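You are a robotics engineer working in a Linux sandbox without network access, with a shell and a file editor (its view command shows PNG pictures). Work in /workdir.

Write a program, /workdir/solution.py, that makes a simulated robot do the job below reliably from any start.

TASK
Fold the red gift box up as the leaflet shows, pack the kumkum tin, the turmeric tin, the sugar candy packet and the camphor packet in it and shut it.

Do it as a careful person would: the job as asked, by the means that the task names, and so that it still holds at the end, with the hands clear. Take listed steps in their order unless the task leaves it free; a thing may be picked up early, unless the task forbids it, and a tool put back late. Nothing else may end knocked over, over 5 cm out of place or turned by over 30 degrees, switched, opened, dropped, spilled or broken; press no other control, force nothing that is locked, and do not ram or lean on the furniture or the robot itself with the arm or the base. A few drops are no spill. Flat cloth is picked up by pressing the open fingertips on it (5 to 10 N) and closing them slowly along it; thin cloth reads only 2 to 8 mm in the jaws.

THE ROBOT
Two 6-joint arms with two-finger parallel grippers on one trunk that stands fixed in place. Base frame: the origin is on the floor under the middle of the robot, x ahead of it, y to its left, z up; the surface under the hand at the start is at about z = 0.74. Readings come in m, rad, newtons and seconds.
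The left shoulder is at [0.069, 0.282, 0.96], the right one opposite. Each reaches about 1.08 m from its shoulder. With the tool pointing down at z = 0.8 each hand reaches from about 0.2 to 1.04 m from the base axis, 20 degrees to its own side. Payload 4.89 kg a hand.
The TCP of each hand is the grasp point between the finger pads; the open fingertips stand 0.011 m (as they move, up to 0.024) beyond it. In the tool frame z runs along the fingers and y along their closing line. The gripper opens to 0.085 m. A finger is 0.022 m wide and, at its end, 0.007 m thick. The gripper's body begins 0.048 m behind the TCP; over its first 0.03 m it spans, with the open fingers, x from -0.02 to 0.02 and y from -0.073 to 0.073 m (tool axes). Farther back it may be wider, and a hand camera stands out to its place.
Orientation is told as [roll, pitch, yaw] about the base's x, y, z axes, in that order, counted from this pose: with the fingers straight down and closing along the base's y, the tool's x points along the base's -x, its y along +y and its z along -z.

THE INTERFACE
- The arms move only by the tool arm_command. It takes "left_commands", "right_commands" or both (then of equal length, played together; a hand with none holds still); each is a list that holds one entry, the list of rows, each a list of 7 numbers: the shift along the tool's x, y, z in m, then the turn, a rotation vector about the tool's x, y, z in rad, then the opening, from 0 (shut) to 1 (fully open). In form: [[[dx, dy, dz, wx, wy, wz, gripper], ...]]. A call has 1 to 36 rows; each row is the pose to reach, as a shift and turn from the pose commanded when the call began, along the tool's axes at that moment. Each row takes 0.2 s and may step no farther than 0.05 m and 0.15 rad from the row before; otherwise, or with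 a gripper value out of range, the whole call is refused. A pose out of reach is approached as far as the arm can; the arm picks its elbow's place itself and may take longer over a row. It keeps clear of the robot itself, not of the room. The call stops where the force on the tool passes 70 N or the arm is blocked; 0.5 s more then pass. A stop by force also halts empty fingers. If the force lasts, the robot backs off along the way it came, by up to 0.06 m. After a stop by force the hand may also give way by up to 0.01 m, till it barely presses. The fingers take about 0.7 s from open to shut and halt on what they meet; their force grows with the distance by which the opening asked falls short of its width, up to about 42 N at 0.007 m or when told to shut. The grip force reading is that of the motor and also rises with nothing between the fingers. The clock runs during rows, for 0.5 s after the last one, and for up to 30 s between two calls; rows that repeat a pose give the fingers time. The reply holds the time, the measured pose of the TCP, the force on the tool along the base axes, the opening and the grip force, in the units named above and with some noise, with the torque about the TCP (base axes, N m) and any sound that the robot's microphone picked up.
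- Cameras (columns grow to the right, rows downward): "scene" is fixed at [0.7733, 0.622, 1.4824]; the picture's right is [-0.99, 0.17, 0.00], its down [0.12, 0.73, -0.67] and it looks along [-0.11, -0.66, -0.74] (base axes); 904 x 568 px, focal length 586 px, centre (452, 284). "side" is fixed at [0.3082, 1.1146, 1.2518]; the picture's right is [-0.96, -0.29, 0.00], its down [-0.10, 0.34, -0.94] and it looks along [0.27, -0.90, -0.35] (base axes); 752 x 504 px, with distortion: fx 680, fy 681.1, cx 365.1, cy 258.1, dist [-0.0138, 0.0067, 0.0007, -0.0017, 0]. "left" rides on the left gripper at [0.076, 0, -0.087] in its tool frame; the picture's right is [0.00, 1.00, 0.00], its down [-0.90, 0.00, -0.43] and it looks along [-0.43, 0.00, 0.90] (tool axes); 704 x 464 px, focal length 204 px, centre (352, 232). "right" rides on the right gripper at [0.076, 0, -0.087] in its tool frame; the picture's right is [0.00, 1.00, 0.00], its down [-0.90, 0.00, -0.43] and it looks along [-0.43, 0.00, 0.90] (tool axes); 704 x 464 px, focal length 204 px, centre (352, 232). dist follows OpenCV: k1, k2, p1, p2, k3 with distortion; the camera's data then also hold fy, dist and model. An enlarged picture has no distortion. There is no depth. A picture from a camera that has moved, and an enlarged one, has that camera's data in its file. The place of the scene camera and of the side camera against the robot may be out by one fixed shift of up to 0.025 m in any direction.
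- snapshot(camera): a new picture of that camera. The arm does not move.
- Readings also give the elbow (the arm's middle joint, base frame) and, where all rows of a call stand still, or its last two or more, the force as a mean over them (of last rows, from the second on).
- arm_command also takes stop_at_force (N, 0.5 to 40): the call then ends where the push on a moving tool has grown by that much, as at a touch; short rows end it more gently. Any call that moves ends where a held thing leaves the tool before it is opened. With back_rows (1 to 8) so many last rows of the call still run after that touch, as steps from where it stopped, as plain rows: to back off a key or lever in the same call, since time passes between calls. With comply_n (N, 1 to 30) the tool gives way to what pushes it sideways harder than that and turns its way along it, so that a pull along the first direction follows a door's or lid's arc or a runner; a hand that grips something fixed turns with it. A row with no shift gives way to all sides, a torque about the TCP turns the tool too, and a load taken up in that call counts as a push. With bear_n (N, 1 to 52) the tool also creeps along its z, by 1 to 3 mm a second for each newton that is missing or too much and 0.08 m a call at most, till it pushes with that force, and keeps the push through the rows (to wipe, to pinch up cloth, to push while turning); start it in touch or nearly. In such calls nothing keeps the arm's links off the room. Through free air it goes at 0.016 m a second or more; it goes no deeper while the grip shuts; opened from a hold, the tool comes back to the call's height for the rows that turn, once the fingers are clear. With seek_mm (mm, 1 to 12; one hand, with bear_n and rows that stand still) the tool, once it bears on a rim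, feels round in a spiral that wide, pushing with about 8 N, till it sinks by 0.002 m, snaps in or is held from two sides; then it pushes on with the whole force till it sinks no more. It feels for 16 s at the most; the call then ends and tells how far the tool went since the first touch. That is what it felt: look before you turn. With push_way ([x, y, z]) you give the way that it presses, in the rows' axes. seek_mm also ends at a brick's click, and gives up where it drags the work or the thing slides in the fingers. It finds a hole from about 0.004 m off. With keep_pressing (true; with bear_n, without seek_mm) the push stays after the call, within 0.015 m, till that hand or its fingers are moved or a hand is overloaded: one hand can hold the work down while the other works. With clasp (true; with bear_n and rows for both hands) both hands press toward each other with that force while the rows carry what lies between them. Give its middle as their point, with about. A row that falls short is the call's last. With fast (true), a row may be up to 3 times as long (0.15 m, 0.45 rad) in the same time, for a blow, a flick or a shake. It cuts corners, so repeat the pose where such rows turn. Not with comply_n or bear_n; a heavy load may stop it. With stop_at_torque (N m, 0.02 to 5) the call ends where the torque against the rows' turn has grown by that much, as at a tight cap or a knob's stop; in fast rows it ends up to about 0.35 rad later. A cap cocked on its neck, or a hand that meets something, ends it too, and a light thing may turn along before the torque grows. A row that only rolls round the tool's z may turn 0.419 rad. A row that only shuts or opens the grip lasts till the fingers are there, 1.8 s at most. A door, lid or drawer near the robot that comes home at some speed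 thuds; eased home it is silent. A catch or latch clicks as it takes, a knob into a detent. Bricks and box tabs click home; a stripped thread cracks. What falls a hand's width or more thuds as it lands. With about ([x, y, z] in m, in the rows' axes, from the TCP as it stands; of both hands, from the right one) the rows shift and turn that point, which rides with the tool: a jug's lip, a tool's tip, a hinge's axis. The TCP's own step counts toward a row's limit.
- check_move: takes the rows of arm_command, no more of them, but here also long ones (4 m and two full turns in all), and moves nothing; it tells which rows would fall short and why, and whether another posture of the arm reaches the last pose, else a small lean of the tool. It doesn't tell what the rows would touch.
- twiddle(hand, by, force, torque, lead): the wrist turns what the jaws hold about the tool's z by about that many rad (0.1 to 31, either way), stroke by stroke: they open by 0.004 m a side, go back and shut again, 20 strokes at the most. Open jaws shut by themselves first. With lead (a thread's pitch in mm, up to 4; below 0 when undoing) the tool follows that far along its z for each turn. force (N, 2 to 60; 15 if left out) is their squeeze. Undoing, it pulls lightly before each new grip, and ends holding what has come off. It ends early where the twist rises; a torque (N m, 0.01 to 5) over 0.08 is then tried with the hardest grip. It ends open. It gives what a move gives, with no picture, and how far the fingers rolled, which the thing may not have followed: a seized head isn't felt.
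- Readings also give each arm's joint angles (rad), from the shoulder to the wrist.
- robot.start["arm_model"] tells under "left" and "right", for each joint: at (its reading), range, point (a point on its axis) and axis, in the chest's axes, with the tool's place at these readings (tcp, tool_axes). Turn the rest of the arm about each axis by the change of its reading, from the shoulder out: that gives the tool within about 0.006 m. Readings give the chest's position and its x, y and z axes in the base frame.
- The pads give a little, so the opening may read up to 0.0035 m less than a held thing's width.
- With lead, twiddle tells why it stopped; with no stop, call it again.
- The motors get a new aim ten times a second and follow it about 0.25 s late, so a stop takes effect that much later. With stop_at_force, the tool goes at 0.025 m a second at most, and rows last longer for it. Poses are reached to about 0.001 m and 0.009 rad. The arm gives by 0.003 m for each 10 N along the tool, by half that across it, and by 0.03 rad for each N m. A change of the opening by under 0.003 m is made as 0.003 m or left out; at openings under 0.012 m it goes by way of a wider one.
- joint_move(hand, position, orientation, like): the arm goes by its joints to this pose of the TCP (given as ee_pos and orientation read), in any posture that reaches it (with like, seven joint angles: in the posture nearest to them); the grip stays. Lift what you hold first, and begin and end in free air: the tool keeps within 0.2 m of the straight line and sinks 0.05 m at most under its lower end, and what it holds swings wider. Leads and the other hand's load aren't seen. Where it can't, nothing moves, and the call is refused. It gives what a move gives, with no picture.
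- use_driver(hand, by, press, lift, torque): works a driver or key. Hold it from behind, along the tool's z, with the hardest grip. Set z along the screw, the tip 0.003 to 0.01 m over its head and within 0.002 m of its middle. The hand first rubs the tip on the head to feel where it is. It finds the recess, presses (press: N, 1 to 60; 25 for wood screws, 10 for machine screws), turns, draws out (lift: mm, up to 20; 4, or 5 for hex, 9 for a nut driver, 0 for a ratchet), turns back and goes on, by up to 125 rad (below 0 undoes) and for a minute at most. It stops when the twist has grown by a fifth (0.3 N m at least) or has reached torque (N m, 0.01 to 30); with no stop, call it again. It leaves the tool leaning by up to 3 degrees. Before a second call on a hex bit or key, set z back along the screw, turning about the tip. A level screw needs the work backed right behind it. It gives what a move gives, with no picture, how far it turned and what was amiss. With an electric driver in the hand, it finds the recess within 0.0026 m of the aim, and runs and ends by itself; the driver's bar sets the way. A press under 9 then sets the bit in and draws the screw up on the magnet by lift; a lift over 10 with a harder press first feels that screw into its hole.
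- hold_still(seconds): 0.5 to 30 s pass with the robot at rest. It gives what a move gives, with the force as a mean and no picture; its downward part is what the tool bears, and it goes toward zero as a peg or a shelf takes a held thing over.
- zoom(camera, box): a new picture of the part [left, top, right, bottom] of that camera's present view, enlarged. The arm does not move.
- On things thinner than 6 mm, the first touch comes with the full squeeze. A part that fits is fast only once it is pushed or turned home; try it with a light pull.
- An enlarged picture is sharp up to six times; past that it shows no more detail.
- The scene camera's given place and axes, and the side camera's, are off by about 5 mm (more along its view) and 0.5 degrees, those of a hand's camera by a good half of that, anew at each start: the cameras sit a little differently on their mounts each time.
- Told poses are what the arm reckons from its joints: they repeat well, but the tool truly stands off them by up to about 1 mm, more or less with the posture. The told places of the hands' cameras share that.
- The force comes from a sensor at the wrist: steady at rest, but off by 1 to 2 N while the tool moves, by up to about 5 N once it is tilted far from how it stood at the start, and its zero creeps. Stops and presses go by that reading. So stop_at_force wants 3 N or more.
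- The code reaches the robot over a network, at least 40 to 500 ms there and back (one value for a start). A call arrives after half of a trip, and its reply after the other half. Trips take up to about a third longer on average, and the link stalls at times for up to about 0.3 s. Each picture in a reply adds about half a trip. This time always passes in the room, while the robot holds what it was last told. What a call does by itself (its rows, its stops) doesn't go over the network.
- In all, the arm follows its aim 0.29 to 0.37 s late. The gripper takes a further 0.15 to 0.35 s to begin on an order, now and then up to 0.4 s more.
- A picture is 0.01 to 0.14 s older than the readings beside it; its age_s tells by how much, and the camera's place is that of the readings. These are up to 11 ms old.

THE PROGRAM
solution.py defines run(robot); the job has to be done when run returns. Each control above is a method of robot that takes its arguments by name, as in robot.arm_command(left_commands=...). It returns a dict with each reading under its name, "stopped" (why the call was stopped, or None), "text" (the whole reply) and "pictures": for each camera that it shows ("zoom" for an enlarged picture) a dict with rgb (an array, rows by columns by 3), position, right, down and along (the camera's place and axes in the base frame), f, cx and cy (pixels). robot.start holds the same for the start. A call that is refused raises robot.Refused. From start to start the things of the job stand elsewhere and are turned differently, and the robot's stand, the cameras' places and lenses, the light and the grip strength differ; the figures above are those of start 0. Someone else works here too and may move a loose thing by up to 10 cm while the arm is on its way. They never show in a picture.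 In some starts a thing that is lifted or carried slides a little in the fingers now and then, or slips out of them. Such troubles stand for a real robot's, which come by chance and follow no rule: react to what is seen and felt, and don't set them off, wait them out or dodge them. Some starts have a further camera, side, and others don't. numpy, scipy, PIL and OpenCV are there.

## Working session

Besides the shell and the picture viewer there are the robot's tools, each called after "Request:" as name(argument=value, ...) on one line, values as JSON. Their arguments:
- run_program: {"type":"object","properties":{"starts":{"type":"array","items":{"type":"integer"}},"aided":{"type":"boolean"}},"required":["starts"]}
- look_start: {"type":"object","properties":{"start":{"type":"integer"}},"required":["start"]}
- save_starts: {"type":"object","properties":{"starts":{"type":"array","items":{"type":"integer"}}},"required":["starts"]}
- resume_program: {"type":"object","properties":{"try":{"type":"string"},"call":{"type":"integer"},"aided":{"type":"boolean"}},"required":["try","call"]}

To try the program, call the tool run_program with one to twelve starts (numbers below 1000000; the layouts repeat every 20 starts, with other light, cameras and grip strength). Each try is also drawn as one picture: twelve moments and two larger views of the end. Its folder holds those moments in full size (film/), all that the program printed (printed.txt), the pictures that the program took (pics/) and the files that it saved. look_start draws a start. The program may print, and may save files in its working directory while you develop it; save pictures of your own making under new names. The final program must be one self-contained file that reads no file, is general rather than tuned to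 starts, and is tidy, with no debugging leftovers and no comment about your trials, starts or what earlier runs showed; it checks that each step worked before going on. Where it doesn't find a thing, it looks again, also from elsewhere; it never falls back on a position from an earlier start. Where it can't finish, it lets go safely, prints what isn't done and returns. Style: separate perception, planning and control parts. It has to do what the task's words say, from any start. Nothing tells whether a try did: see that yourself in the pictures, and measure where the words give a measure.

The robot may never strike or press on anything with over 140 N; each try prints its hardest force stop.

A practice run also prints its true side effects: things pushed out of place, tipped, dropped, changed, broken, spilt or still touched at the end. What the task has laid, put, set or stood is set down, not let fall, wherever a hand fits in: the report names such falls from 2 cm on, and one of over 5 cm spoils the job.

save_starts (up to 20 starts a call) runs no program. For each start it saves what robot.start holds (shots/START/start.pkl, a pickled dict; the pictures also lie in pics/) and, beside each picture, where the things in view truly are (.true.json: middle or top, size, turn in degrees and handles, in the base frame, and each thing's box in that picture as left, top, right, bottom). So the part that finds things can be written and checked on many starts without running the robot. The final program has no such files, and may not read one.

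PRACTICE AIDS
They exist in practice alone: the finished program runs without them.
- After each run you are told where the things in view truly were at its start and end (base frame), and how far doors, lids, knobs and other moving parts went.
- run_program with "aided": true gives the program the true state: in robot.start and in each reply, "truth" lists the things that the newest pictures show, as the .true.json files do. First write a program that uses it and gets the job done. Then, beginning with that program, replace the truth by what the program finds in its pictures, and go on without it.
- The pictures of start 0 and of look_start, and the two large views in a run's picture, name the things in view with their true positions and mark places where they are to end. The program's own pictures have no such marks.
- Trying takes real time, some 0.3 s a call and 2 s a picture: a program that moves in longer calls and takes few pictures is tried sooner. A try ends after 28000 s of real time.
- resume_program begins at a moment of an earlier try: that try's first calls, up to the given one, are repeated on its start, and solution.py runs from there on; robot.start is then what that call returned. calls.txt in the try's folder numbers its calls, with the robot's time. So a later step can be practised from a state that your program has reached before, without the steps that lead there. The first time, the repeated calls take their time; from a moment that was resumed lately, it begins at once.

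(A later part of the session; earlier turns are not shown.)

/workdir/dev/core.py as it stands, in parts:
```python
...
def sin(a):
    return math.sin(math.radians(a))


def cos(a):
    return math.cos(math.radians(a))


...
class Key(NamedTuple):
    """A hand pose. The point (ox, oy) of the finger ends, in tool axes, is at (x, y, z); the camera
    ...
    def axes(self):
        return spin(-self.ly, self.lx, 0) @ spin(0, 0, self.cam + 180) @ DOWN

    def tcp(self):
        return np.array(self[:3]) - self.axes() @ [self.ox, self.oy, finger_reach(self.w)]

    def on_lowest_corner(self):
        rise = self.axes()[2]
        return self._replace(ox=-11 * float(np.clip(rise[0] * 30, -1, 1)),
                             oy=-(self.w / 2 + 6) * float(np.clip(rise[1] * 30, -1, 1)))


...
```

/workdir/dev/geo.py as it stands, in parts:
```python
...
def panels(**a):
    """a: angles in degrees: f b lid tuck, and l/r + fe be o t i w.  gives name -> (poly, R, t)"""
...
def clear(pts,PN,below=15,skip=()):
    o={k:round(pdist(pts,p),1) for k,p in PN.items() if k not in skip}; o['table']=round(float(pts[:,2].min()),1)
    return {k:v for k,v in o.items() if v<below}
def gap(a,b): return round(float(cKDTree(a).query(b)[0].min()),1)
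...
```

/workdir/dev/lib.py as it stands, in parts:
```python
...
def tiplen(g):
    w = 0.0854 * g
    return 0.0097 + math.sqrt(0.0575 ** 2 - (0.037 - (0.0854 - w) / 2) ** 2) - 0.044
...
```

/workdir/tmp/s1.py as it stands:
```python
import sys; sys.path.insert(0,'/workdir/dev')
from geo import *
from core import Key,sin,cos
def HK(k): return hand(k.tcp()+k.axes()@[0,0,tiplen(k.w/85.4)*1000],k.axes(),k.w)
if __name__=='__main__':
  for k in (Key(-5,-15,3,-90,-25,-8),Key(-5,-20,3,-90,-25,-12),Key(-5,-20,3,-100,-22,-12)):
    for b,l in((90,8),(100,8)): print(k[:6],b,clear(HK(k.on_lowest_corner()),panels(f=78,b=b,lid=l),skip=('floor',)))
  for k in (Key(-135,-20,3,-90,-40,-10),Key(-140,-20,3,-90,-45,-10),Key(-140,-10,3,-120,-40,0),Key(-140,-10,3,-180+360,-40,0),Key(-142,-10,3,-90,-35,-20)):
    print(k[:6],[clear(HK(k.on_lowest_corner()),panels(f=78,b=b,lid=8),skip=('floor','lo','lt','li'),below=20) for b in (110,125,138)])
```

```bash
cd /workdir && cat > dev/paths.py <<'E'
def ear(f, be, r=33, W=77):
    m = 1.5 + 6 * abs(cos(be)) + np.interp(be, [0, 50], [7, 0]); psi = np.interp(be, [60, 140], [0, 18])
    return Key(90 + r * cos(be) + m * sin(be), f * (56.3 + 20 * cos(W) - r * sin(be) + m * cos(be)), 25, -180 - f * psi, 55 * cos(psi), -f * 55 * sin(psi), 0, 11)
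HOLD_SIDE = Key(-140, -20, 3, -90, -42, -8).on_lowest_corner()
HOLD_FLOOR = Key(-48, -6, 3, -180, -10, -5).on_lowest_corner()
W = 44
def s_edge(L, dz, a, o, cam=-173, ly=0): return Key(93.3 + (L - o) * cos(a) + 1.5 * sin(a), 16, dz + (L - o) * sin(a), cam, 0, ly, W, 11, W / 2 + 5)
def s_deep(L, dz, a):
    d = np.interp(a, [16, 30, 70, 90], [24, 22, 16, 14]); lx = np.interp(a, [25, 70], [0, 22]); ly = np.interp(a, [35, 80], [-26, -6])
    y = np.interp(a, [35, 80], [-32, -44])
    return Key(93.3 + (L - 1) * cos(a) + 1.5 * sin(a) + 2.5 * (a < 60) - d * sin(min(lx, 90 - a)), y, dz + (L - 1) * sin(a) - d * cos(lx), np.interp(a, [60, 85], [-183, -180]), lx, ly, W, 11, -W / 2 - 5)
def s_turn(t, x=96, z=98):
    c = 90 * t
    return Key(x + (11 * cos(c) + 3.5 * sin(c)) * cos(25), 2 - 6 * t, z - 4, -180 + c, 25, -6, W + 8 * t, 0, (W + 8 * t) / 2 + 3)
def s_over(psi, r=44):
    return Key(91 - r * cos(psi) - 2 * sin(psi), -4, 56.5 - r * sin(psi) + 2 * cos(psi), -90, 25, -6, 52, 0, 26 + 5)
def s_roll(psi):
    r = np.interp(psi, [0, 90], [39, 41]); phi = np.interp(psi, [0, 30, 60, 85], [25, 20, 12, 0])
    x = 86.4 - r * cos(psi) - 1.5 * sin(psi); w = (95 - x) / cos(phi)
    return Key(x, -4, 56.5 - r * sin(psi) + 1.5 * cos(psi), -90, phi, -6, w, 0, w / 2)
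E
cat > tmp/s2.py <<'E'
import sys; sys.path.insert(0,'/workdir/tmp')
from s1 import *
exec(open('/workdir/dev/paths.py').read())
H=HK(HOLD_FLOOR)
for f in(78,88): print('hold',clear(H,panels(f=f,b=f,lfe=88,lbe=88,lo=90,lt=90,li=90),below=20))
base=dict(f=78,b=77,rbe=85,rfe=85,lfe=85,lbe=85); sc=[]
def t(n,k,**a):
    h=HK(k); PN=panels(**{**base,**a}); print(n,np.round(k[:7]),clear(h,PN,below=10),gap(h,H))
    sc.append((PN,[(q.tcp()+q.axes()@[0,0,tiplen(q.w/85.4)*1000],q.axes(),q.w) for q in(HOLD_FLOOR,k)],n))
t('A0',s_edge(115.2,0,0,0)); t('A16',s_edge(115.2,0,16,0,ly=-26),ro=16)
for a in(16,30,45,60,75,90): t(f'd{a}',s_deep(115.2,0,a),ro=a)
for x in(0,.33,.66,1): t(f't{x}',s_turn(x),ro=90)
for p in(-80,-45,-15): t(f'o{p}',s_over(p),ro=90,rt=90+p)
for p in(0,30,60,80,90): t(f'r{p}',s_roll(p),ro=90,rt=90,ri=p,f=86,b=86)
E
python3 tmp/s2.py
```

```text
hold {'floor': -0.1, 'f': 15.5, 'lid': 18.4, 'lt': 19.5, 'li': 18.2, 'table': 2.9}
hold {'floor': -0.1, 'f': 8.4, 'lid': 3.0, 'lw': 10.5, 'lt': 19.5, 'li': 18.2, 'table': 2.9}
A0 [ 208.   16.    0. -173.    0.    0.   44.] {'ri': -1.0, 'table': -0.0} 116.3
A16 [ 204.   16.   32. -173.    0.  -26.   44.] {'ri': -0.8, 'table': 7.4} 114.0
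d16 [ 206.  -32.    7. -183.    0.  -26.   44.] {'ri': -1.3, 'table': 6.1} 114.1
d30 [ 195.  -32.   35. -183.    2.  -26.   44.] {'ri': -1.4} 109.8
d45 [ 174.  -35.   61. -183.   10.  -22.   44.] {'ri': -0.3} 108.6
d60 [ 147.  -39.   82. -183.   17.  -15.   44.] {'ri': -1.5} 105.0
d75 [ 120.  -43.   96. -181.   22.   -8.   44.] {'ri': -1.5} 91.5
d90 [  95.  -44.  101. -180.   22.   -6.   44.] {'ri': -0.0} 64.7
t0 [ 106.    2.   94. -180.   25.   -6.   44.] {'ri': -0.0} 71.7
t0.33 [ 106.    0.   94. -150.   25.   -6.   47.] {'ri': 0.9} 92.5
t0.66 [ 104.   -2.   94. -121.   25.   -6.   49.] {'ri': 0.7} 92.4
t1 [ 99.  -4.  94. -90.  25.  -6.  52.] {'ri': 0.5} 92.1
o-80 [ 85.  -4. 100. -90.  25.  -6.  52.] {'ri': -1.5} 80.3
o-45 [ 61.  -4.  89. -90.  25.  -6.  52.] {'ri': -1.5} 55.7
o-15 [ 49.  -4.  70. -90.  25.  -6.  52.] {'rfe': 5.6, 'ro': 5.6, 'ri': -1.5} 42.4
r0 [ 47.  -4.  58. -90.  25.  -6.  53.] {'rfe': -0.6, 'rbe': 2.8, 'ro': 0.2, 'rt': 9.7, 'ri': -1.0} 35.6
r30 [ 51.  -4.  38. -90.  20.  -6.  47.] {'rfe': -0.5, 'rbe': 2.2, 'ro': 0.2, 'ri': -0.7} 35.5
r60 [ 65.  -4.  22. -90.  12.  -6.  31.] {'rfe': -0.5, 'rbe': 2.3, 'ro': 0.2, 'rt': 9.8, 'ri': -0.3} 30.0
r80 [ 78.  -4.  17. -90.   2.  -6.  17.] {'rfe': -0.8, 'rbe': 2.5, 'ro': 0.1, 'rt': 3.3, 'ri': -0.3} 22.0
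r90 [ 85.  -4.  16. -90.   0.  -6.  10.] {'rfe': -0.7, 'rbe': 2.5, 'ro': 0.1, 'rt': 1.8, 'ri': -0.1} 23.6
```

```bash
cd /workdir && ls && ls dev && cat dev/core.py && cat dev/dbg.py && cat dev/paths.py
```

```text
__pycache__
dev
pics
runs
shots
solution.py
start0
tmp
core.py
dbg.py
e1.py
e2.py
e3.py
e4.py
e5.py
f1.py
f2.py
geo.py
last.sh
lib.py
mk.sh
paths.py
rect.py
import math
import re
from typing import NamedTuple

import cv2
import numpy as np
from scipy.spatial.transform import Rotation

TABLE = 740.0
STROKE = 85.4
HANDS = ("left", "right")
DOWN = np.diag([-1.0, 1.0, -1.0])


def sin(a):
    return math.sin(math.radians(a))


def cos(a):
    return math.cos(math.radians(a))


def turn2(a):
    return np.array([[cos(a), -sin(a)], [sin(a), cos(a)]])


def wrap(a, period=360.0):
    return (a + period / 2) % period - period / 2


def spin(*degrees):
    return Rotation.from_rotvec(np.radians(degrees)).as_matrix()


def finger_reach(w):
    """How far the finger ends stand beyond the TCP at opening w."""
    return 9.7 + math.sqrt(57.5 ** 2 - (w / 2 - 5.7) ** 2) - 44.0


class Key(NamedTuple):
    """A hand pose. The point (ox, oy) of the finger ends, in tool axes, is at (x, y, z); the camera
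    is on the side of azimuth cam; the hand leans lx, ly degrees toward +x, +y and is w open."""
    x: float
    y: float
    z: float
    cam: float = -90.0
    lx: float = 0.0
    ly: float = 0.0
    w: float = 0.0
    ox: float = 0.0
    oy: float = 0.0

    def but(self, **changes):
        return self._replace(**changes)

    def moved(self, x=0.0, y=0.0, z=0.0):
        return self._replace(x=self.x + x, y=self.y + y, z=self.z + z)

    def axes(self):
        return spin(-self.ly, self.lx, 0) @ spin(0, 0, self.cam + 180) @ DOWN

    def tcp(self):
        return np.array(self[:3]) - self.axes() @ [self.ox, self.oy, finger_reach(self.w)]

    def on_lowest_corner(self):
        rise = self.axes()[2]
        return self._replace(ox=-11 * float(np.clip(rise[0] * 30, -1, 1)),
                             oy=-(self.w / 2 + 6) * float(np.clip(rise[1] * 30, -1, 1)))


class Frame(NamedTuple):
    """A level frame on the table; with side = -1 its x is mirrored."""
    x: float
    y: float
    yaw: float
    side: int = 1

    def mirrored(self, side):
        return self._replace(side=side)

    def point(self, x, y):
        return np.array([self.x, self.y]) + turn2(self.yaw) @ [x * self.side, y]

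    def local(self, p):
        return (np.asarray(p)[..., :2] - [self.x, self.y]) @ turn2(self.yaw) * [self.side, 1]

    def key(self, k):
        lx, ly = turn2(self.yaw) @ [k.lx * self.side, k.ly]
        cam = k.cam if self.side > 0 else -180 - k.cam
        return Key(*self.point(k.x, k.y), k.z + TABLE, cam + self.yaw, lx, ly, k.w, k.ox, k.oy * self.side)

    def keys(self, *keys):
        return [self.key(k) for k in keys]


class Trouble(Exception):
    pass


class Arms:
    """Moves the hands through keys (base frame) and keeps the newest readings."""

    def __init__(self, robot):
        self.robot = robot
        self.reply = robot.start
        self.key = {}
        for hand in HANDS:
            self.key[hand] = Key(0, 0, 0, -180, w=min(STROKE, self.width(hand)))
            self.key[hand] = self.measured(hand)

    def width(self, hand):
        return 1000 * self.reply[hand + "_grip_width"]

    def force(self, hand):
        return np.array(self.reply.get(hand + "_mean force", self.reply[hand + "_force"]))

    def measured(self, hand):
        """The hand's pose as read, told like its present key."""
        like = self.key[hand]
        axes = Rotation.from_euler("xyz", self.reply[hand + "_orientation"]).as_matrix() @ DOWN
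        up = -axes[:, 2]
        level = math.hypot(up[0], up[1])
        lx, ly = up[:2] / max(level, 1e-9) * math.degrees(math.atan2(level, up[2]))
        side = spin(-ly, lx, 0).T @ axes[:, 0]
        cam = like.cam + wrap(math.degrees(math.atan2(side[1], side[0])) - like.cam)
        tip = 1000 * np.array(self.reply[hand + "_ee_pos"]) + axes @ [like.ox, like.oy, finger_reach(like.w)]
        return Key(*tip, cam, lx, ly, like.w, like.ox, like.oy)

    def _steps(self, start, keys, step, turn):
        out = []
        for end in keys:
            a, b = np.array(start, float), np.array(end, float)
            swing = 1.05 * np.linalg.norm(b[3:6] - a[3:6])
            shift = np.linalg.norm(b[:3] - a[:3])
            reach = shift + np.linalg.norm(b[7:] - a[7:]) + swing * 0.8
            n = max(1, math.ceil(max(shift / step, swing / turn, reach / 46) - 1e-6))
            out += [Key(*(a + (b - a) * i / n)) for i in range(1, n + 1)]
            start = end
        return out

    def _play(self, steps, options):
        rows = {}
        for hand, keys in steps.items():
            origin, axes = self.key[hand].tcp(), self.key[hand].axes()
            rows[hand + "_commands"] = [[
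                [*(axes.T @ (k.tcp() - origin) / 1000).tolist(),
                 *Rotation.from_matrix(axes.T @ k.axes()).as_rotvec().tolist(),
                 float(np.clip(k.w / STROKE, 0, 1))] for k in keys]]
        self.reply = self.robot.arm_command(**rows, **options)
        stopped = self.reply["stopped"]
        if not stopped:
            self.key.update({hand: keys[-1] for hand, keys in steps.items()})
            return None, len(next(iter(steps.values())))
        row = re.search(r"row (\d+)", stopped)
        done = int(row.group(1)) if row else len(next(iter(steps.values())))
        self.key.update({hand: keys[min(done, len(keys)) - 1] for hand, keys in steps.items()})
        for hand in HANDS if "measured one" in stopped else steps:
            self.key[hand] = self.measured(hand)
        return stopped, done

    def move(self, paths, step=45.0, turn=8.3, carrying=False, **options):
        """Plays the hands' lists of keys together; returns why it stopped, or None."""
        steps = {hand: self._steps(self.key[hand], keys, step, turn) for hand, keys in paths.items()}
        while any(steps.values()):
            count = min(36, max(map(len, steps.values())))
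            aims = {hand: (steps.get(hand) or [self.key[hand]])[-1] for hand in HANDS}
            stopped, done = self._play({hand: (keys + [aims[hand]] * count)[:count]
                                        for hand, keys in steps.items()}, options)
            steps = {hand: keys[done:] for hand, keys in steps.items()}
            if stopped and (carrying or "left the tool" not in stopped):
                return stopped
            if stopped:
                # Card that slides off the fingers counts as a lost load: go on, the other hand too.
                for hand in HANDS:
                    rest = steps.get(hand) or [aims[hand]]
                    steps[hand] = self._steps(self.key[hand], rest[:1], step, turn) + rest[1:]
        return None

    def wait(self, seconds):
        self.reply = self.robot.hold_still(seconds=seconds)

np.set_printoptions(precision=1, suppress=True, linewidth=170)
SHORT = {'front wall': 'f', 'back wall': 'b', 'lid': 'lid', 'tuck flap': 'tuck'}
for _s in ('left', 'right'):
    for _k, _v in {'front ear': 'fe', 'back ear': 'be', 'outer wall': 'o', 'wall top': 't', 'inner wall': 'i', 'lid wing': 'w'}.items(): SHORT[f'{_s} {_k}'] = _s[0] + _v
class Spy:
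    def __init__(s, robot):
        s.r = robot; s.start = robot.start; s.Refused = robot.Refused; s.n = 0; s.truth = {}; s.ang = {}; s.shown = {}; s.note(robot.start)
    def note(s, r):
        for t in r.get('truth') or []:
            n = t['name'].replace('red gift box ', ''); s.truth[n] = t
            if n in SHORT: s.ang[SHORT[n]] = t['now']
    def __getattr__(s, name):
        def call(**k):
            r = getattr(s.r, name)(**k); s.n += 1; s.note(r)
            if r.get('stopped') and 'as much as was asked' not in r['stopped']: print('STOP', s.n, r['stopped'])
            for l in r.get('text', '').split('\n'):
                if 'sound' in l.lower() or 'click' in l.lower(): print('  SOUND', s.n, l[:120])
            return r
        return call
    def box(s):
        b = s.truth['red gift box']; return Frame(b['centre'][0] * 1000, b['centre'][1] * 1000, b['yaw'])
def say(A, tag, *hands):
    s = A.robot; b = s.box(); o = f'[{s.n}] {A.reply["time_s"]:.0f}s {tag}'
    for h in hands:
        m = A.measured(h); F = A.force(h); e = np.linalg.norm(np.array(m[:3]) - A.key[h][:3])
        o += f' {h[0]}:{np.r_[b.local(m[:2]), m.z - TABLE]} e{e:.1f} F{np.r_[F[:2] @ turn2(b.yaw), F[2]]} w{A.width(h):.0f}'
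    ch = {k: v for k, v in s.ang.items() if abs(v - s.shown.get(k, 0)) > .9}; s.shown.update(ch)
    t = s.truth['red gift box']; bb = (t['centre'], t['yaw'], t['tilt'])
    if bb != s.shown.get('box'): o += f' box{bb}'; s.shown['box'] = bb
    print(o, ' '.join(f'{k}={v:.0f}' for k, v in ch.items()))
def resume(robot, **w):
    A = Arms(Spy(robot))
    for h in HANDS:
        A.key[h] = A.key[h].but(w=w.get(h + '_w', A.key[h].w if A.key[h].w > 3 else 0), cam=w.get(h, -180)); A.key[h] = A.measured(h)
    return A
def shot(A, cam, P=None, half=120):
    """zoomed picture round a base-frame point"""
    pic = A.robot.start['pictures'].get(cam) if cam in ('scene', 'side') else None
    if pic is None: pic = A.robot.snapshot(camera=cam)['pictures'][cam]
    if P is None: return pic
    d = np.array(P) / 1000 - pic['position']; z = d @ pic['along']; u = pic['cx'] + pic['f'] * (d @ pic['right']) / z; v = pic['cy'] + pic['f'] * (d @ pic['down']) / z
    H, W = pic['rgb'].shape[:2]; r = half / 1000 * pic['f'] / z
    return A.robot.zoom(camera=cam, box=[int(max(0, u - r)), int(max(0, v - r * H / W)), int(min(W, u + r)), int(min(H, v + r * H / W))])
def chk(A, h, k):
    o, ax = A.key[h].tcp(), A.key[h].axes()
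    t = A.robot.check_move(**{h + '_commands': [[[*(ax.T @ (k.tcp() - o) / 1000).tolist(), *Rotation.from_matrix(ax.T @ k.axes()).as_rotvec().tolist(), k.w / STROKE]]]})['text']
    return '.' if 'every row is in reach' in t else t
def ear(f, be, r=33, W=77):
    m = 1.5 + 6 * abs(cos(be)) + np.interp(be, [0, 50], [7, 0]); psi = np.interp(be, [60, 140], [0, 18])
    return Key(90 + r * cos(be) + m * sin(be), f * (56.3 + 20 * cos(W) - r * sin(be) + m * cos(be)), 25, -180 - f * psi, 55 * cos(psi), -f * 55 * sin(psi), 0, 11)
HOLD_SIDE = Key(-140, -20, 3, -90, -42, -8).on_lowest_corner()
HOLD_FLOOR = Key(-48, -6, 3, -180, -10, -5).on_lowest_corner()
W = 44
def s_edge(L, dz, a, o, cam=-173, ly=0): return Key(93.3 + (L - o) * cos(a) + 1.5 * sin(a), 16, dz + (L - o) * sin(a), cam, 0, ly, W, 11, W / 2 + 5)
def s_deep(L, dz, a):
    d = np.interp(a, [16, 30, 70, 90], [24, 22, 16, 14]); lx = np.interp(a, [25, 70], [0, 22]); ly = np.interp(a, [35, 80], [-26, -6])
    y = np.interp(a, [35, 80], [-32, -44])
    return Key(93.3 + (L - 1) * cos(a) + 1.5 * sin(a) + 2.5 * (a < 60) - d * sin(min(lx, 90 - a)), y, dz + (L - 1) * sin(a) - d * cos(lx), np.interp(a, [60, 85], [-183, -180]), lx, ly, W, 11, -W / 2 - 5)
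def s_turn(t, x=96, z=98):
    c = 90 * t
    return Key(x + (11 * cos(c) + 3.5 * sin(c)) * cos(25), 2 - 6 * t, z - 4, -180 + c, 25, -6, W + 8 * t, 0, (W + 8 * t) / 2 + 3)
def s_over(psi, r=44):
    return Key(91 - r * cos(psi) - 2 * sin(psi), -4, 56.5 - r * sin(psi) + 2 * cos(psi), -90, 25, -6, 52, 0, 26 + 5)
def s_roll(psi):
    r = np.interp(psi, [0, 90], [39, 41]); phi = np.interp(psi, [0, 30, 60, 85], [25, 20, 12, 0])
    x = 86.4 - r * cos(psi) - 1.5 * sin(psi); w = (95 - x) / cos(phi)
    return Key(x, -4, 56.5 - r * sin(psi) + 1.5 * cos(psi), -90, phi, -6, w, 0, w / 2)
```

```bash
cd /workdir && cat dev/f1.py dev/f2.py && cat dev/mk.sh dev/last.sh
```

```text
def cage(A, box, goal):
    by = wrap(goal.yaw - box.yaw); d = 1 if by > 0 else -1
    S = {'left': -1, 'right': 1}; dz = {h: 0 for h in S}
    def at(f, h, z, off=0):
        s = S[h]
        return f.key(Key(s * (138 + 1.5 + 11 + off), -s * d * (57 + 1.5 + 6 + off), z + dz[h], -90, w=0)).but(cam=f.yaw - 90)
    def at(f, h, z, off=0):
        s = S[h]
        return f.key(Key(s * (138 + 1.5 + 6 + off), -s * d * (57 + 1.5 + 11 + off), z + dz[h], -90))
    A.move({h: [at(box, h, 60, 10), at(box, h, 10, 10)] for h in S})
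    A.move({h: [at(box, h, -3, 10)] * 2 for h in S}, step=5); say(A, 'touch', *HANDS)
    for h in S: dz[h] = A.measured(h).z - TABLE + .3
    fr = [Frame(*(np.array(box[:3]) + t * np.array([goal.x - box.x, goal.y - box.y, by]))) for t in np.linspace(0, 1, 7)]
    A.move({h: [at(box, h, 1, 10)] + [at(f, h, 1) for f in fr] for h in S}, step=15); say(A, 'dragged', *HANDS)
    A.move({h: [at(goal, h, 2, 8), at(goal, h, 60, 8)] for h in S}); say(A, 'up')
def front(a, phi=24):
    if a < 66: 
        d, o = 15, 2
        y = -56.3 - 55 * cos(a) - 1.5 * sin(a) + d * sin(phi) + o * cos(phi); z = 1.5 + 55 * sin(a) - 1.5 * cos(a) - d * cos(phi) + o * sin(phi)
    else: y, z = -56.3 - 42 * cos(a) - 1.5 * sin(a), 1.5 + 42 * sin(a) - 1.5 * cos(a)
    return Key(24, y, z, -90, 10, -phi, 0, -11, -4)
def run(robot):
    A = resume(robot); spy = A.robot
    cage(A, spy.box(), Frame(425 + 76, 0, -90)); b = spy.box()
    hold = Key(-10, 15, 3, -90, -32, 12).on_lowest_corner()
    A.move({'left': b.keys(hold.moved(z=50), hold.moved(z=8)), 'right': b.keys(front(0).moved(y=-30, z=75), front(0).moved(y=-20, z=-5))})
    A.move({'left': b.keys(hold.moved(z=-10), hold.moved(z=-10)), 'right': b.keys(front(0).moved(y=-4, z=-5))}, step=8); say(A, 'hold', *HANDS)
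    for lo, hi in ((0, 20), (30, 90), (100, 130), (138, 138)):
        A.move({'right': b.keys(*[front(a) for a in range(lo, hi + 1, 10)])}, step=10); say(A, f'a{hi}', *HANDS)
    A.wait(3); say(A, 'held', 'right')
    A.move({'right': b.keys(*[front(a) for a in range(130, 69, -15)], front(70).moved(y=-25), front(70).moved(y=-30, z=60))}); say(A, 'off', *HANDS)
    A.move({'left': b.keys(hold.moved(z=8), hold.moved(z=90))}); say(A, 'free')
def run(robot):
    A = resume(robot); spy = A.robot; b = spy.box()
    hold = Key(0, -20, 3, -90, -25, -12).on_lowest_corner()
    L = 213.7; dz = 0
    def edge(a, o, cam=-84, lx=0): return Key(-25, 56.3 + (L - o) * cos(a) + 1.5 * sin(a), dz + (L - o) * sin(a), cam, lx, 0, 60, 11, 35)
    def deep(a, x=38):
        d = np.interp(a, [14, 30, 70, 90], [27, 24, 16, 14])
        if a <= 90: return Key(x, 56.3 + (L - 1) * cos(a) + 1.5 * sin(a) + 2.5, dz + (L - 1) * sin(a) - d, -93, 23, 0, 60, 11, -35)
        return Key(x, 56.3 + (L - 20) * cos(a) + 2.5 * sin(a), 1.5 + (L - 20) * sin(a) - 1.5 * cos(a), -93, 23, 0, 60, 11, -35)
    A.move({'left': b.keys(hold.moved(z=80), hold.moved(z=8)), 'right': b.keys(edge(0, -8).but(y=-50, x=120, z=120), edge(0, -8).moved(z=120), edge(0, -8).moved(z=10))})
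    A.move({'left': b.keys(*[hold.moved(z=-10)] * 2), 'right': b.keys(*[edge(0, -8).moved(z=-2)] * 2)}, step=6); say(A, 'hold', *HANDS)
    dz = A.measured('right').z - TABLE - .5
    A.move({'right': b.keys(*[edge(0, 2.5)] * 2)}, step=4); say(A, 'in', 'right')
    L = b.local(A.measured('right')[:2])[1] - 56.3
    A.move({'right': b.keys(edge(0, 1.7), edge(2, 1.8), edge(7, 2.0, lx=11), edge(13, 2.2, lx=23))}, step=10); say(A, 'A', 'right')
    A.move({'right': b.keys(edge(13, 2.2, -88, 23), deep(13.5))}, turn=3); say(A, 'swap', 'right')
    for lo, hi in ((16, 22), (26, 34), (40, 50), (56, 70), (76, 90)):
        A.move({'right': b.keys(*[deep(a) for a in range(lo, hi + 1, 2)])}, step=15); say(A, f'a{hi}', 'right')
    A.move({'right': b.keys(*[deep(a, 0) for a in range(80, 29, -10)])}); say(A, 'back', 'right')
    hold2 = Key(-140, -20, 3, -90, -42, -8).on_lowest_corner()
    A.move({'left': b.keys(hold.moved(z=10), hold.moved(z=65), hold2.moved(z=65), hold2.moved(z=8))})
    A.move({'left': b.keys(*[hold2.moved(z=-10)] * 2)}, step=6); say(A, 'hold2', 'left')
    for lo, hi in ((40, 70), (80, 120), (130, 130), (138, 138), (143, 143)):
        A.move({'right': b.keys(*[deep(a, 0) for a in range(lo, hi + 1, 10)])}, step=25); say(A, f'a{hi}', 'right')
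    A.wait(3); say(A, 'held', 'right')
    A.move({'right': b.keys(*[deep(a, 0) for a in range(130, 69, -10)], deep(68, 0).moved(z=50))}); say(A, 'off', *HANDS)
    A.move({'left': b.keys(hold2.moved(z=8), hold2.moved(z=90))}); say(A, 'free')
#!/bin/bash
cd /workdir; cat "$@" > solution.py; python3 -m py_compile solution.py
#!/bin/bash
cd /workdir; r=$(ls -dt runs/* | head -1); echo $r; cat $r/printed.txt
```

```bash
cd /workdir && cat dev/geo.py && cat tmp/s1.py && cat dev/lib.py && ls -d */ && ls tries 2>/dev/null | tail -30
```

```text
"""offline geometry: gripper point cloud, blank panels, distances, drawing (box frame, mm)"""
import sys; sys.path.insert(0,'/workdir/dev')
from lib import *
from scipy.spatial import cKDTree, ConvexHull
from functools import lru_cache
def prism(poly, hw, d):
    """poly in (y,s) ; extruded +-hw along x"""
    P=np.array(poly,float); pts=[]
    for a,b in zip(P,np.roll(P,-1,0)):
        n=max(1,int(np.ceil(np.linalg.norm(b-a)/d))); pts+=[a+(b-a)*i/n for i in range(n)]
    pts=np.array(pts); xs=np.linspace(-hw,hw,int(2*hw/d)+2)
    out=[np.c_[np.full(len(pts),x),pts] for x in xs]
    lo,hi=P.min(0),P.max(0); G=np.array([(a,b) for a in np.arange(lo[0],hi[0],d) for b in np.arange(lo[1],hi[1],d)])
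    G=G[[cv2.pointPolygonTest(P.astype(np.float32),tuple(map(float,g)),False)>0 for g in G]]
    if len(G): out+=[np.c_[np.full(len(G),x),G] for x in (-hw,hw)]
    return np.vstack(out)
def cyl(r,s0,s1,d):
    o=[(r*np.cos(a),r*np.sin(a),s) for a in np.arange(0,6.28,d/r) for s in np.arange(s0,s1+1,d)]
    o+=[(q*np.cos(a),q*np.sin(a),s0) for q in np.arange(d,r,d) for a in np.arange(0,6.28,d/q)]
    return np.array(o)
@lru_cache(None)
def parts(w):
    """list of point sets in tool axes, origin between the finger ends"""
    h=w/2; e=h-5.7; rise=math.sqrt(57.5**2-e*e); base=44.5+rise   # s of the spring link pivot
    py=13.2+e; th=math.atan2(44,37); dth=math.atan2(rise,e)-th
    dv=(30.6+31.5*math.cos(dth)+4.1*math.sin(dth), base+6-(31.5*math.sin(dth)-4.1*math.cos(dth)))
    L=[]
    for sg in (1,-1):
        m=np.array([1,sg,1])
        L.append(prism([(h,0),(h+7,0),(h+7,37.5),(h,37.5)],11,2)*m)
        L.append(prism([(h+3,7),(h+8,7),(h+30,48),(h+30,55),(h+22,57),(h+2,48)],13.5,3)*m)
        L.append(prism([(h+30,48),(dv[0]+7,dv[1]-3),(dv[0]+5,dv[1]+7),(30,base+13),(8,base),(h+2,44)],19.5,5)*m)
    L.append(prism([(-20,base-13),(20,base-13),(37,base),(37,base+20),(-37,base+20),(-37,base)],30,6))
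    L.append(cyl(38,base,base+110,8)); L.append(cyl(58,base+115,base+220,12))
    tl=tiplen(w/85.4)*1000
    c=prism([(-16,tl+72),(16,tl+72),(16,tl+106),(-16,tl+106)],17,6)+[84,0,0]; L.append(c)
    L.append(prism([(-6,tl+92),(6,tl+92),(6,tl+118),(-6,tl+118)],18,6)+[52,0,0])
    L.append(prism([(-16,base),(16,base),(16,base+36),(-16,base+36)],12,6)+[-48,0,0])
    return [p*[1,1,-1] for p in L]
def hand(P,R,w=0): return np.vstack(parts(round(w)))@R.T+P
def mirror(poly): return [(-x,y) for x,y in poly][::-1]
EAR=[(90,2.5),(138,2.5),(138,38),(117,51.5),(90,53.5)]
WING=[(82,114),(92,117),(102,124),(115,140),(128,162),(128,198),(82,214)]
def panels(**a):
    """a: angles in degrees: f b lid tuck, and l/r + fe be o t i w.  gives name -> (poly, R, t)"""
    g=lambda k:D(a.get(k,0)); out={}
    def child(par,piv,ax,ang):
        R,t=par; Q=rot(ax,ang); piv=np.array(piv,float); return R@Q, R@(piv-Q@piv)+t
    F=(np.eye(3),np.array([0,0,1.5])); rect=lambda x0,x1,y0,y1:[(x0,y0),(x1,y0),(x1,y1),(x0,y1)]
    out['floor']=(rect(-93,93,-56.3,56.3),*F)
    f=child(F,(0,-56.3,0),(-1,0,0),g('f')); out['f']=(rect(-90,90,-111.3,-56.3),*f)
    b=child(F,(0,56.3,0),(1,0,0),g('b')); out['b']=(rect(-90,90,56.3,111.6),*b)
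    l=child(b,(0,111.6,0),(1,0,0),g('lid')); out['lid']=(rect(-82,82,111.6,221),*l)
    out['tuck']=([(-77.5,221),(77.5,221),(77.5,250),(72,264),(57,270),(-57,270),(-72,264),(-77.5,250)],*child(l,(0,221,0),(1,0,0),g('tuck')))
    for s,n in ((1,'r'),(-1,'l')):
        M=(lambda p:p) if s>0 else mirror; ax=(0,-s,0)
        out[n+'fe']=(M([(x,-56.3-y) for x,y in EAR]),*child(f,(90*s,0,0),ax,g(n+'fe')))
        out[n+'be']=(M([(x,56.3+y) for x,y in EAR]),*child(b,(90*s,0,0),ax,g(n+'be')))
        out[n+'w']=(M(WING),*child(l,(82*s,0,0),ax,g(n+'w')))
        o=child(F,(93.3*s,0,0),ax,g(n+'o')); out[n+'o']=(M(rect(93.3,148.3,-57,57)),*o)
        t=child(o,(148.3*s,0,0),ax,g(n+'t')); out[n+'t']=(M(rect(148.3,155.2,-53.5,53.5)),*t)
        out[n+'i']=(M([(155.2,-53.5),(208.5,-51),(208.5,51),(155.2,53.5)]),*child(t,(155.2*s,0,0),ax,g(n+'i')))
    return out
def pdist(pts,panel):
    poly,R,t=panel; q=(pts-t)@R; P=np.array(poly,float)
    near=np.abs(q[:,2])<60
    if not near.any(): return 60.
    q=q[near]; d=np.full(len(q),1e9); inside=np.zeros(len(q),bool)
    for a,b in zip(P,np.roll(P,-1,0)):
        u=np.clip((q[:,:2]-a)@(b-a)/((b-a)@(b-a)),0,1); d=np.minimum(d,np.linalg.norm(q[:,:2]-a-u[:,None]*(b-a),axis=1))
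        if a[1]!=b[1]: inside^=((a[1]>q[:,1])!=(b[1]>q[:,1]))&(q[:,0]<a[0]+(q[:,1]-a[1])*(b[0]-a[0])/(b[1]-a[1]))
    d[inside]=0; z=np.abs(q[:,2])-1.5
    return float(np.where(inside,z,np.hypot(d,np.maximum(z,0))).min())
def clear(pts,PN,below=15,skip=()):
    o={k:round(pdist(pts,p),1) for k,p in PN.items() if k not in skip}; o['table']=round(float(pts[:,2].min()),1)
    return {k:v for k,v in o.items() if v<below}
def gap(a,b): return round(float(cKDTree(a).query(b)[0].min()),1)
def draw(scenes,path,views=((0,0),(90,0),(0,90)),sc=1.0,size=(520,360)):
    rows=[]
    for PN,hands,label in scenes:
        ims=[]
        for az,el in views:
            V=Rx(D(el-90))@Rz(D(-az)); im=np.full((size[1],size[0],3),255,np.uint8); it=[]
            pr=lambda p:np.c_[size[0]/2+sc*(p@V.T)[:,0],size[1]*(.5+.4*math.cos(D(el)))-sc*(p@V.T)[:,1]].astype(np.int32)
            for k,(poly,R,t) in PN.items():
                p=np.c_[poly,np.zeros(len(poly))]@R.T+t; it.append(((p@V.T)[:,2].mean(),pr(p),(90,90,230)))
            for j,(P,R,w) in enumerate(hands):
                for q in parts(round(w)):
                    p=q@R.T+P; it.append(((p@V.T)[:,2].mean(),cv2.convexHull(pr(p)),((170,170,170),(230,190,150))[j%2]))
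            for _,p,c in sorted(it,key=lambda e:e[0]):
                ov=im.copy(); cv2.fillPoly(ov,[p],c); im=cv2.addWeighted(ov,.6,im,.4,0); cv2.polylines(im,[p],True,(0,0,150) if c[2]==230 else (60,60,60),1,cv2.LINE_AA)
            cv2.putText(im,label,(4,14),0,.45,(0,0,0)); ims.append(im)
        rows.append(np.hstack(ims))
    cv2.imwrite(path,np.vstack(rows))
def tool(cam,lx=0,ly=0):
    """box-frame tool axes: camera toward azimuth cam (deg, 0=+x), body leaning by lx toward +x and ly toward +y"""
    R=Rz(D(cam)+np.pi)@R0; a=math.hypot(lx,ly)
    return lean([lx,ly,0],D(a))@R if a else R
if __name__=='__main__':
    PN=panels(f=85,b=85,rfe=90,rbe=90,lfe=80,lbe=80,ro=90,rt=80,ri=30)
    draw([(PN,[(np.array([-30,-10,3]),tool(-90,-15,-10),0),(np.array([80,-10,35]),tool(-90,25,-8),50)],'t')],'/workdir/tmp/g.png')
import sys; sys.path.insert(0,'/workdir/dev')
from geo import *
from core import Key,sin,cos
def HK(k): return hand(k.tcp()+k.axes()@[0,0,tiplen(k.w/85.4)*1000],k.axes(),k.w)
if __name__=='__main__':
  for k in (Key(-5,-15,3,-90,-25,-8),Key(-5,-20,3,-90,-25,-12),Key(-5,-20,3,-100,-22,-12)):
    for b,l in((90,8),(100,8)): print(k[:6],b,clear(HK(k.on_lowest_corner()),panels(f=78,b=b,lid=l),skip=('floor',)))
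  for k in (Key(-135,-20,3,-90,-40,-10),Key(-140,-20,3,-90,-45,-10),Key(-140,-10,3,-120,-40,0),Key(-140,-10,3,-180+360,-40,0),Key(-142,-10,3,-90,-35,-20)):
    print(k[:6],[clear(HK(k.on_lowest_corner()),panels(f=78,b=b,lid=8),skip=('floor','lo','lt','li'),below=20) for b in (110,125,138)])
import json, math, pickle
import numpy as np, cv2
from scipy.spatial.transform import Rotation as Rot
from PIL import Image
np.set_printoptions(precision=4, suppress=True, linewidth=160)
R0 = np.diag([-1.0, 1.0, -1.0])
TABLE = 0.74
def rot(axis, a):
    axis = np.asarray(axis, float)
    return Rot.from_rotvec(axis / np.linalg.norm(axis) * a).as_matrix()
def Rz(a): return rot([0, 0, 1], a)
def Ry(a): return rot([0, 1, 0], a)
def Rx(a): return rot([1, 0, 0], a)
def rpy(o): return Rot.from_euler('xyz', o).as_matrix() @ R0
def to_rpy(R): return Rot.from_matrix(R @ R0.T).as_euler('xyz')
D = math.radians
class Rig:
    def __init__(s, robot):
        s.robot = robot; s.last = robot.start; s.n = 0
        s.cmd = {}; s.grip = {}
        for h in ('left', 'right'):
            s.sync(h); s.grip[h] = min(1.0, max(0.0, s.last[h + '_grip_width'] / 0.085))
            if s.grip[h] > .97: s.grip[h] = 1.0
        s.truth = {}; s.note(robot.start)
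    def note(s, r):
        for t in r.get('truth') or []: s.truth[t['name'].replace('red gift box ', '')] = t
    def pose(s, h): return np.array(s.last[h + '_ee_pos']), rpy(s.last[h + '_orientation'])
    def force(s, h): return np.array(s.last.get(h + '_mean force', s.last[h + '_force']))
    def sync(s, h): s.cmd[h] = s.pose(h)
    def dense(s, h, way, step, turn):
        out = []; p, R = s.cmd[h]; g = s.grip[h]
        for w in way:
            q, Q = np.array(w[0], float), w[1]; g2 = w[2] if len(w) > 2 else g
            rv = Rot.from_matrix(R.T @ Q).as_rotvec()
            n = max(1, int(math.ceil(max(np.linalg.norm(q - p) / step, np.linalg.norm(rv) / turn) - 1e-6)))
            for i in range(1, n + 1):
                out.append((p + (q - p) * i / n, R @ Rot.from_rotvec(rv * i / n).as_matrix(), g2))
            p, R, g = q, Q, g2
        return out
    def go(s, step=0.04, turn=0.14, opts=None, **ways):
        paths = {h: s.dense(h, w, step, turn) for h, w in ways.items()}
        n = max(len(p) for p in paths.values())
        for h in paths: paths[h] += [paths[h][-1]] * (n - len(paths[h]))
        for i in range(0, n, 36):
            kw = dict(opts or {})
            for h, P in paths.items():
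                p, R = s.cmd[h]
                kw[h + '_commands'] = [[[*map(float, R.T @ (q - p)), *map(float, Rot.from_matrix(R.T @ Q).as_rotvec()), float(g)] for q, Q, g in P[i:i + 36]]]
            s.last = s.robot.arm_command(**kw); s.note(s.last); s.n += 1
            for h, P in paths.items():
                e = P[i:i + 36][-1]; s.cmd[h] = e[:2]; s.grip[h] = e[2]
            if s.last['stopped']:
                'as much as was asked' in s.last['stopped'] or print('STOP', s.n, s.last['stopped'])
                for h in paths: s.sync(h)
                return s.last['stopped']
    def rel(s, h, d, **k):
        p, R = s.cmd[h]; return s.go(**{h: [(p + np.array(d), R)]}, **k)
    def setgrip(s, **g): s.go(**{h: [(*s.cmd[h], v)] for h, v in g.items()})
    def still(s, t=0.5):
        s.last = s.robot.hold_still(seconds=t); s.note(s.last); s.n += 1
    def snap(s, cam):
        r = s.robot.snapshot(camera=cam); s.note(r); s.n += 1
        return r['pictures'][cam]
    def zoom(s, cam, box):
        r = s.robot.zoom(camera=cam, box=[int(b) for b in box]); s.note(r); s.n += 1
        return r['pictures']['zoom']
    def zoom_at(s, cam, pic, P, half):
        u, v = project(pic, P); z = (np.array(P) - pic['position']) @ pic['along']; w = half * pic['f'] / z
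        H, W = pic['rgb'].shape[:2]; hh = w * H / W
        return s.zoom(cam, [max(0, u - w), max(0, v - hh), min(W, u + w), min(H, v + hh)])
    def show(s, tag, *hs):
        for h in hs or ('left', 'right'):
            p, R = s.pose(h)
            print(f'[{s.n}] {tag} t={s.last["time_s"]} {h} p={p} err={(p - s.cmd[h][0]) * 1000} F={s.force(h)} w={s.last[h + "_grip_width"]}')
    def angles(s, tag=''):
        print(f'[{s.n}] {tag}', {k.replace('left ', 'L ').replace('right ', 'R '): t['now'] for k, t in s.truth.items() if 'now' in t and abs(t['now']) > 0.5}, s.truth['red gift box']['centre'], s.truth['red gift box']['yaw'], s.truth['red gift box']['tilt'])
def project(pic, P):
    d = np.asarray(P, float) - pic['position']; z = d @ pic['along']
    return np.stack([pic['cx'] + pic['f'] * (d @ pic['right']) / z, pic['cy'] + pic['f'] * (d @ pic['down']) / z], -1)
def backproject(pic, uv, z):
    uv = np.asarray(uv, float)
    d = pic['along'] + (uv[..., :1] - pic['cx']) / pic['f'] * pic['right'] + (uv[..., 1:] - pic['cy']) / pic['f'] * pic['down']
    return pic['position'] + d * (z - pic['position'][2]) / d[..., 2:]
def loadpic(path):
    j = json.load(open(path + '.json')); j = {k: np.array(v) if isinstance(v, list) else v for k, v in j.items()}
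    j['rgb'] = np.asarray(Image.open(path + '.png').convert('RGB')); return j
def tiplen(g):
    w = 0.0854 * g
    return 0.0097 + math.sqrt(0.0575 ** 2 - (0.037 - (0.0854 - w) / 2) ** 2) - 0.044
def T(P, R, g, off=(0, 0, 0)):
    """waypoint that puts the finger-end point (off from the middle of the tips) at P"""
    return (np.array(P, float) - R @ (np.array([0, 0, tiplen(g)]) + off), R, g)
def lean(toward, a):
    """rotation that leans the tool's body toward the given level direction"""
    return rot(np.cross([0, 0, 1], toward), a)
class Box:
    def __init__(s, c, yaw): s.c = np.array([c[0], c[1], TABLE]); s.yaw = yaw; s.B = Rz(yaw)
    def P(s, x, y, z): return s.c + s.B @ np.array([x, y, z]) / 1000
    def V(s, x, y, z=0): return s.B @ np.array([x, y, z], float)
    def loc(s, P): return s.B.T @ (P - s.c) * 1000
def truebox(g):
    b = g.truth['red gift box']; return Box(b['centre'], D(b['yaw']))
def brief(g, b, tag, h, *names):
    p, R = g.pose(h); tip = b.loc(p + R @ [0, 0, tiplen(g.grip[h])])
    print(f'[{g.n}] {tag} tip={np.round(tip, 1)} F={np.round(b.B.T @ g.force(h), 1)}', *[g.truth[n]['now'] if n in g.truth else None for n in names])
__pycache__/
dev/
pics/
runs/
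shots/
start0/
tmp/
```

```bash
cd /workdir && ls runs | tail -8 && ls runs/024_start19 runs/024_start19/film && cat runs/024_start19/calls.txt | tail -8 && ls tmp | head -80
```

```text
017_start8
018_start8
019_start19
020_start19
021_start19
022_start19
023_start19
024_start19
runs/024_start19:
calls.txt
film
film.png
printed.txt
solution.py

runs/024_start19/film:
00_28s.png
01_34s.png
02_40s.png
03_40s.png
04_47s.png
05_52s.png
06_57s.png
07_65s.png
08_71s.png
09_71s.png
10_76s.png
11_81s.png
27 64.8 s arm_command
28 67.9 s arm_command
29 69.4 s arm_command
30 70.9 s arm_command
31 72.2 s arm_command
32 76.2 s hold_still
33 79.1 s arm_command
34 80.8 s arm_command
a.png
b.png
g.png
grip.png
leaf.png
m0.png
m1.png
m2.png
m3.png
m4.png
s1.py
s2.py
```

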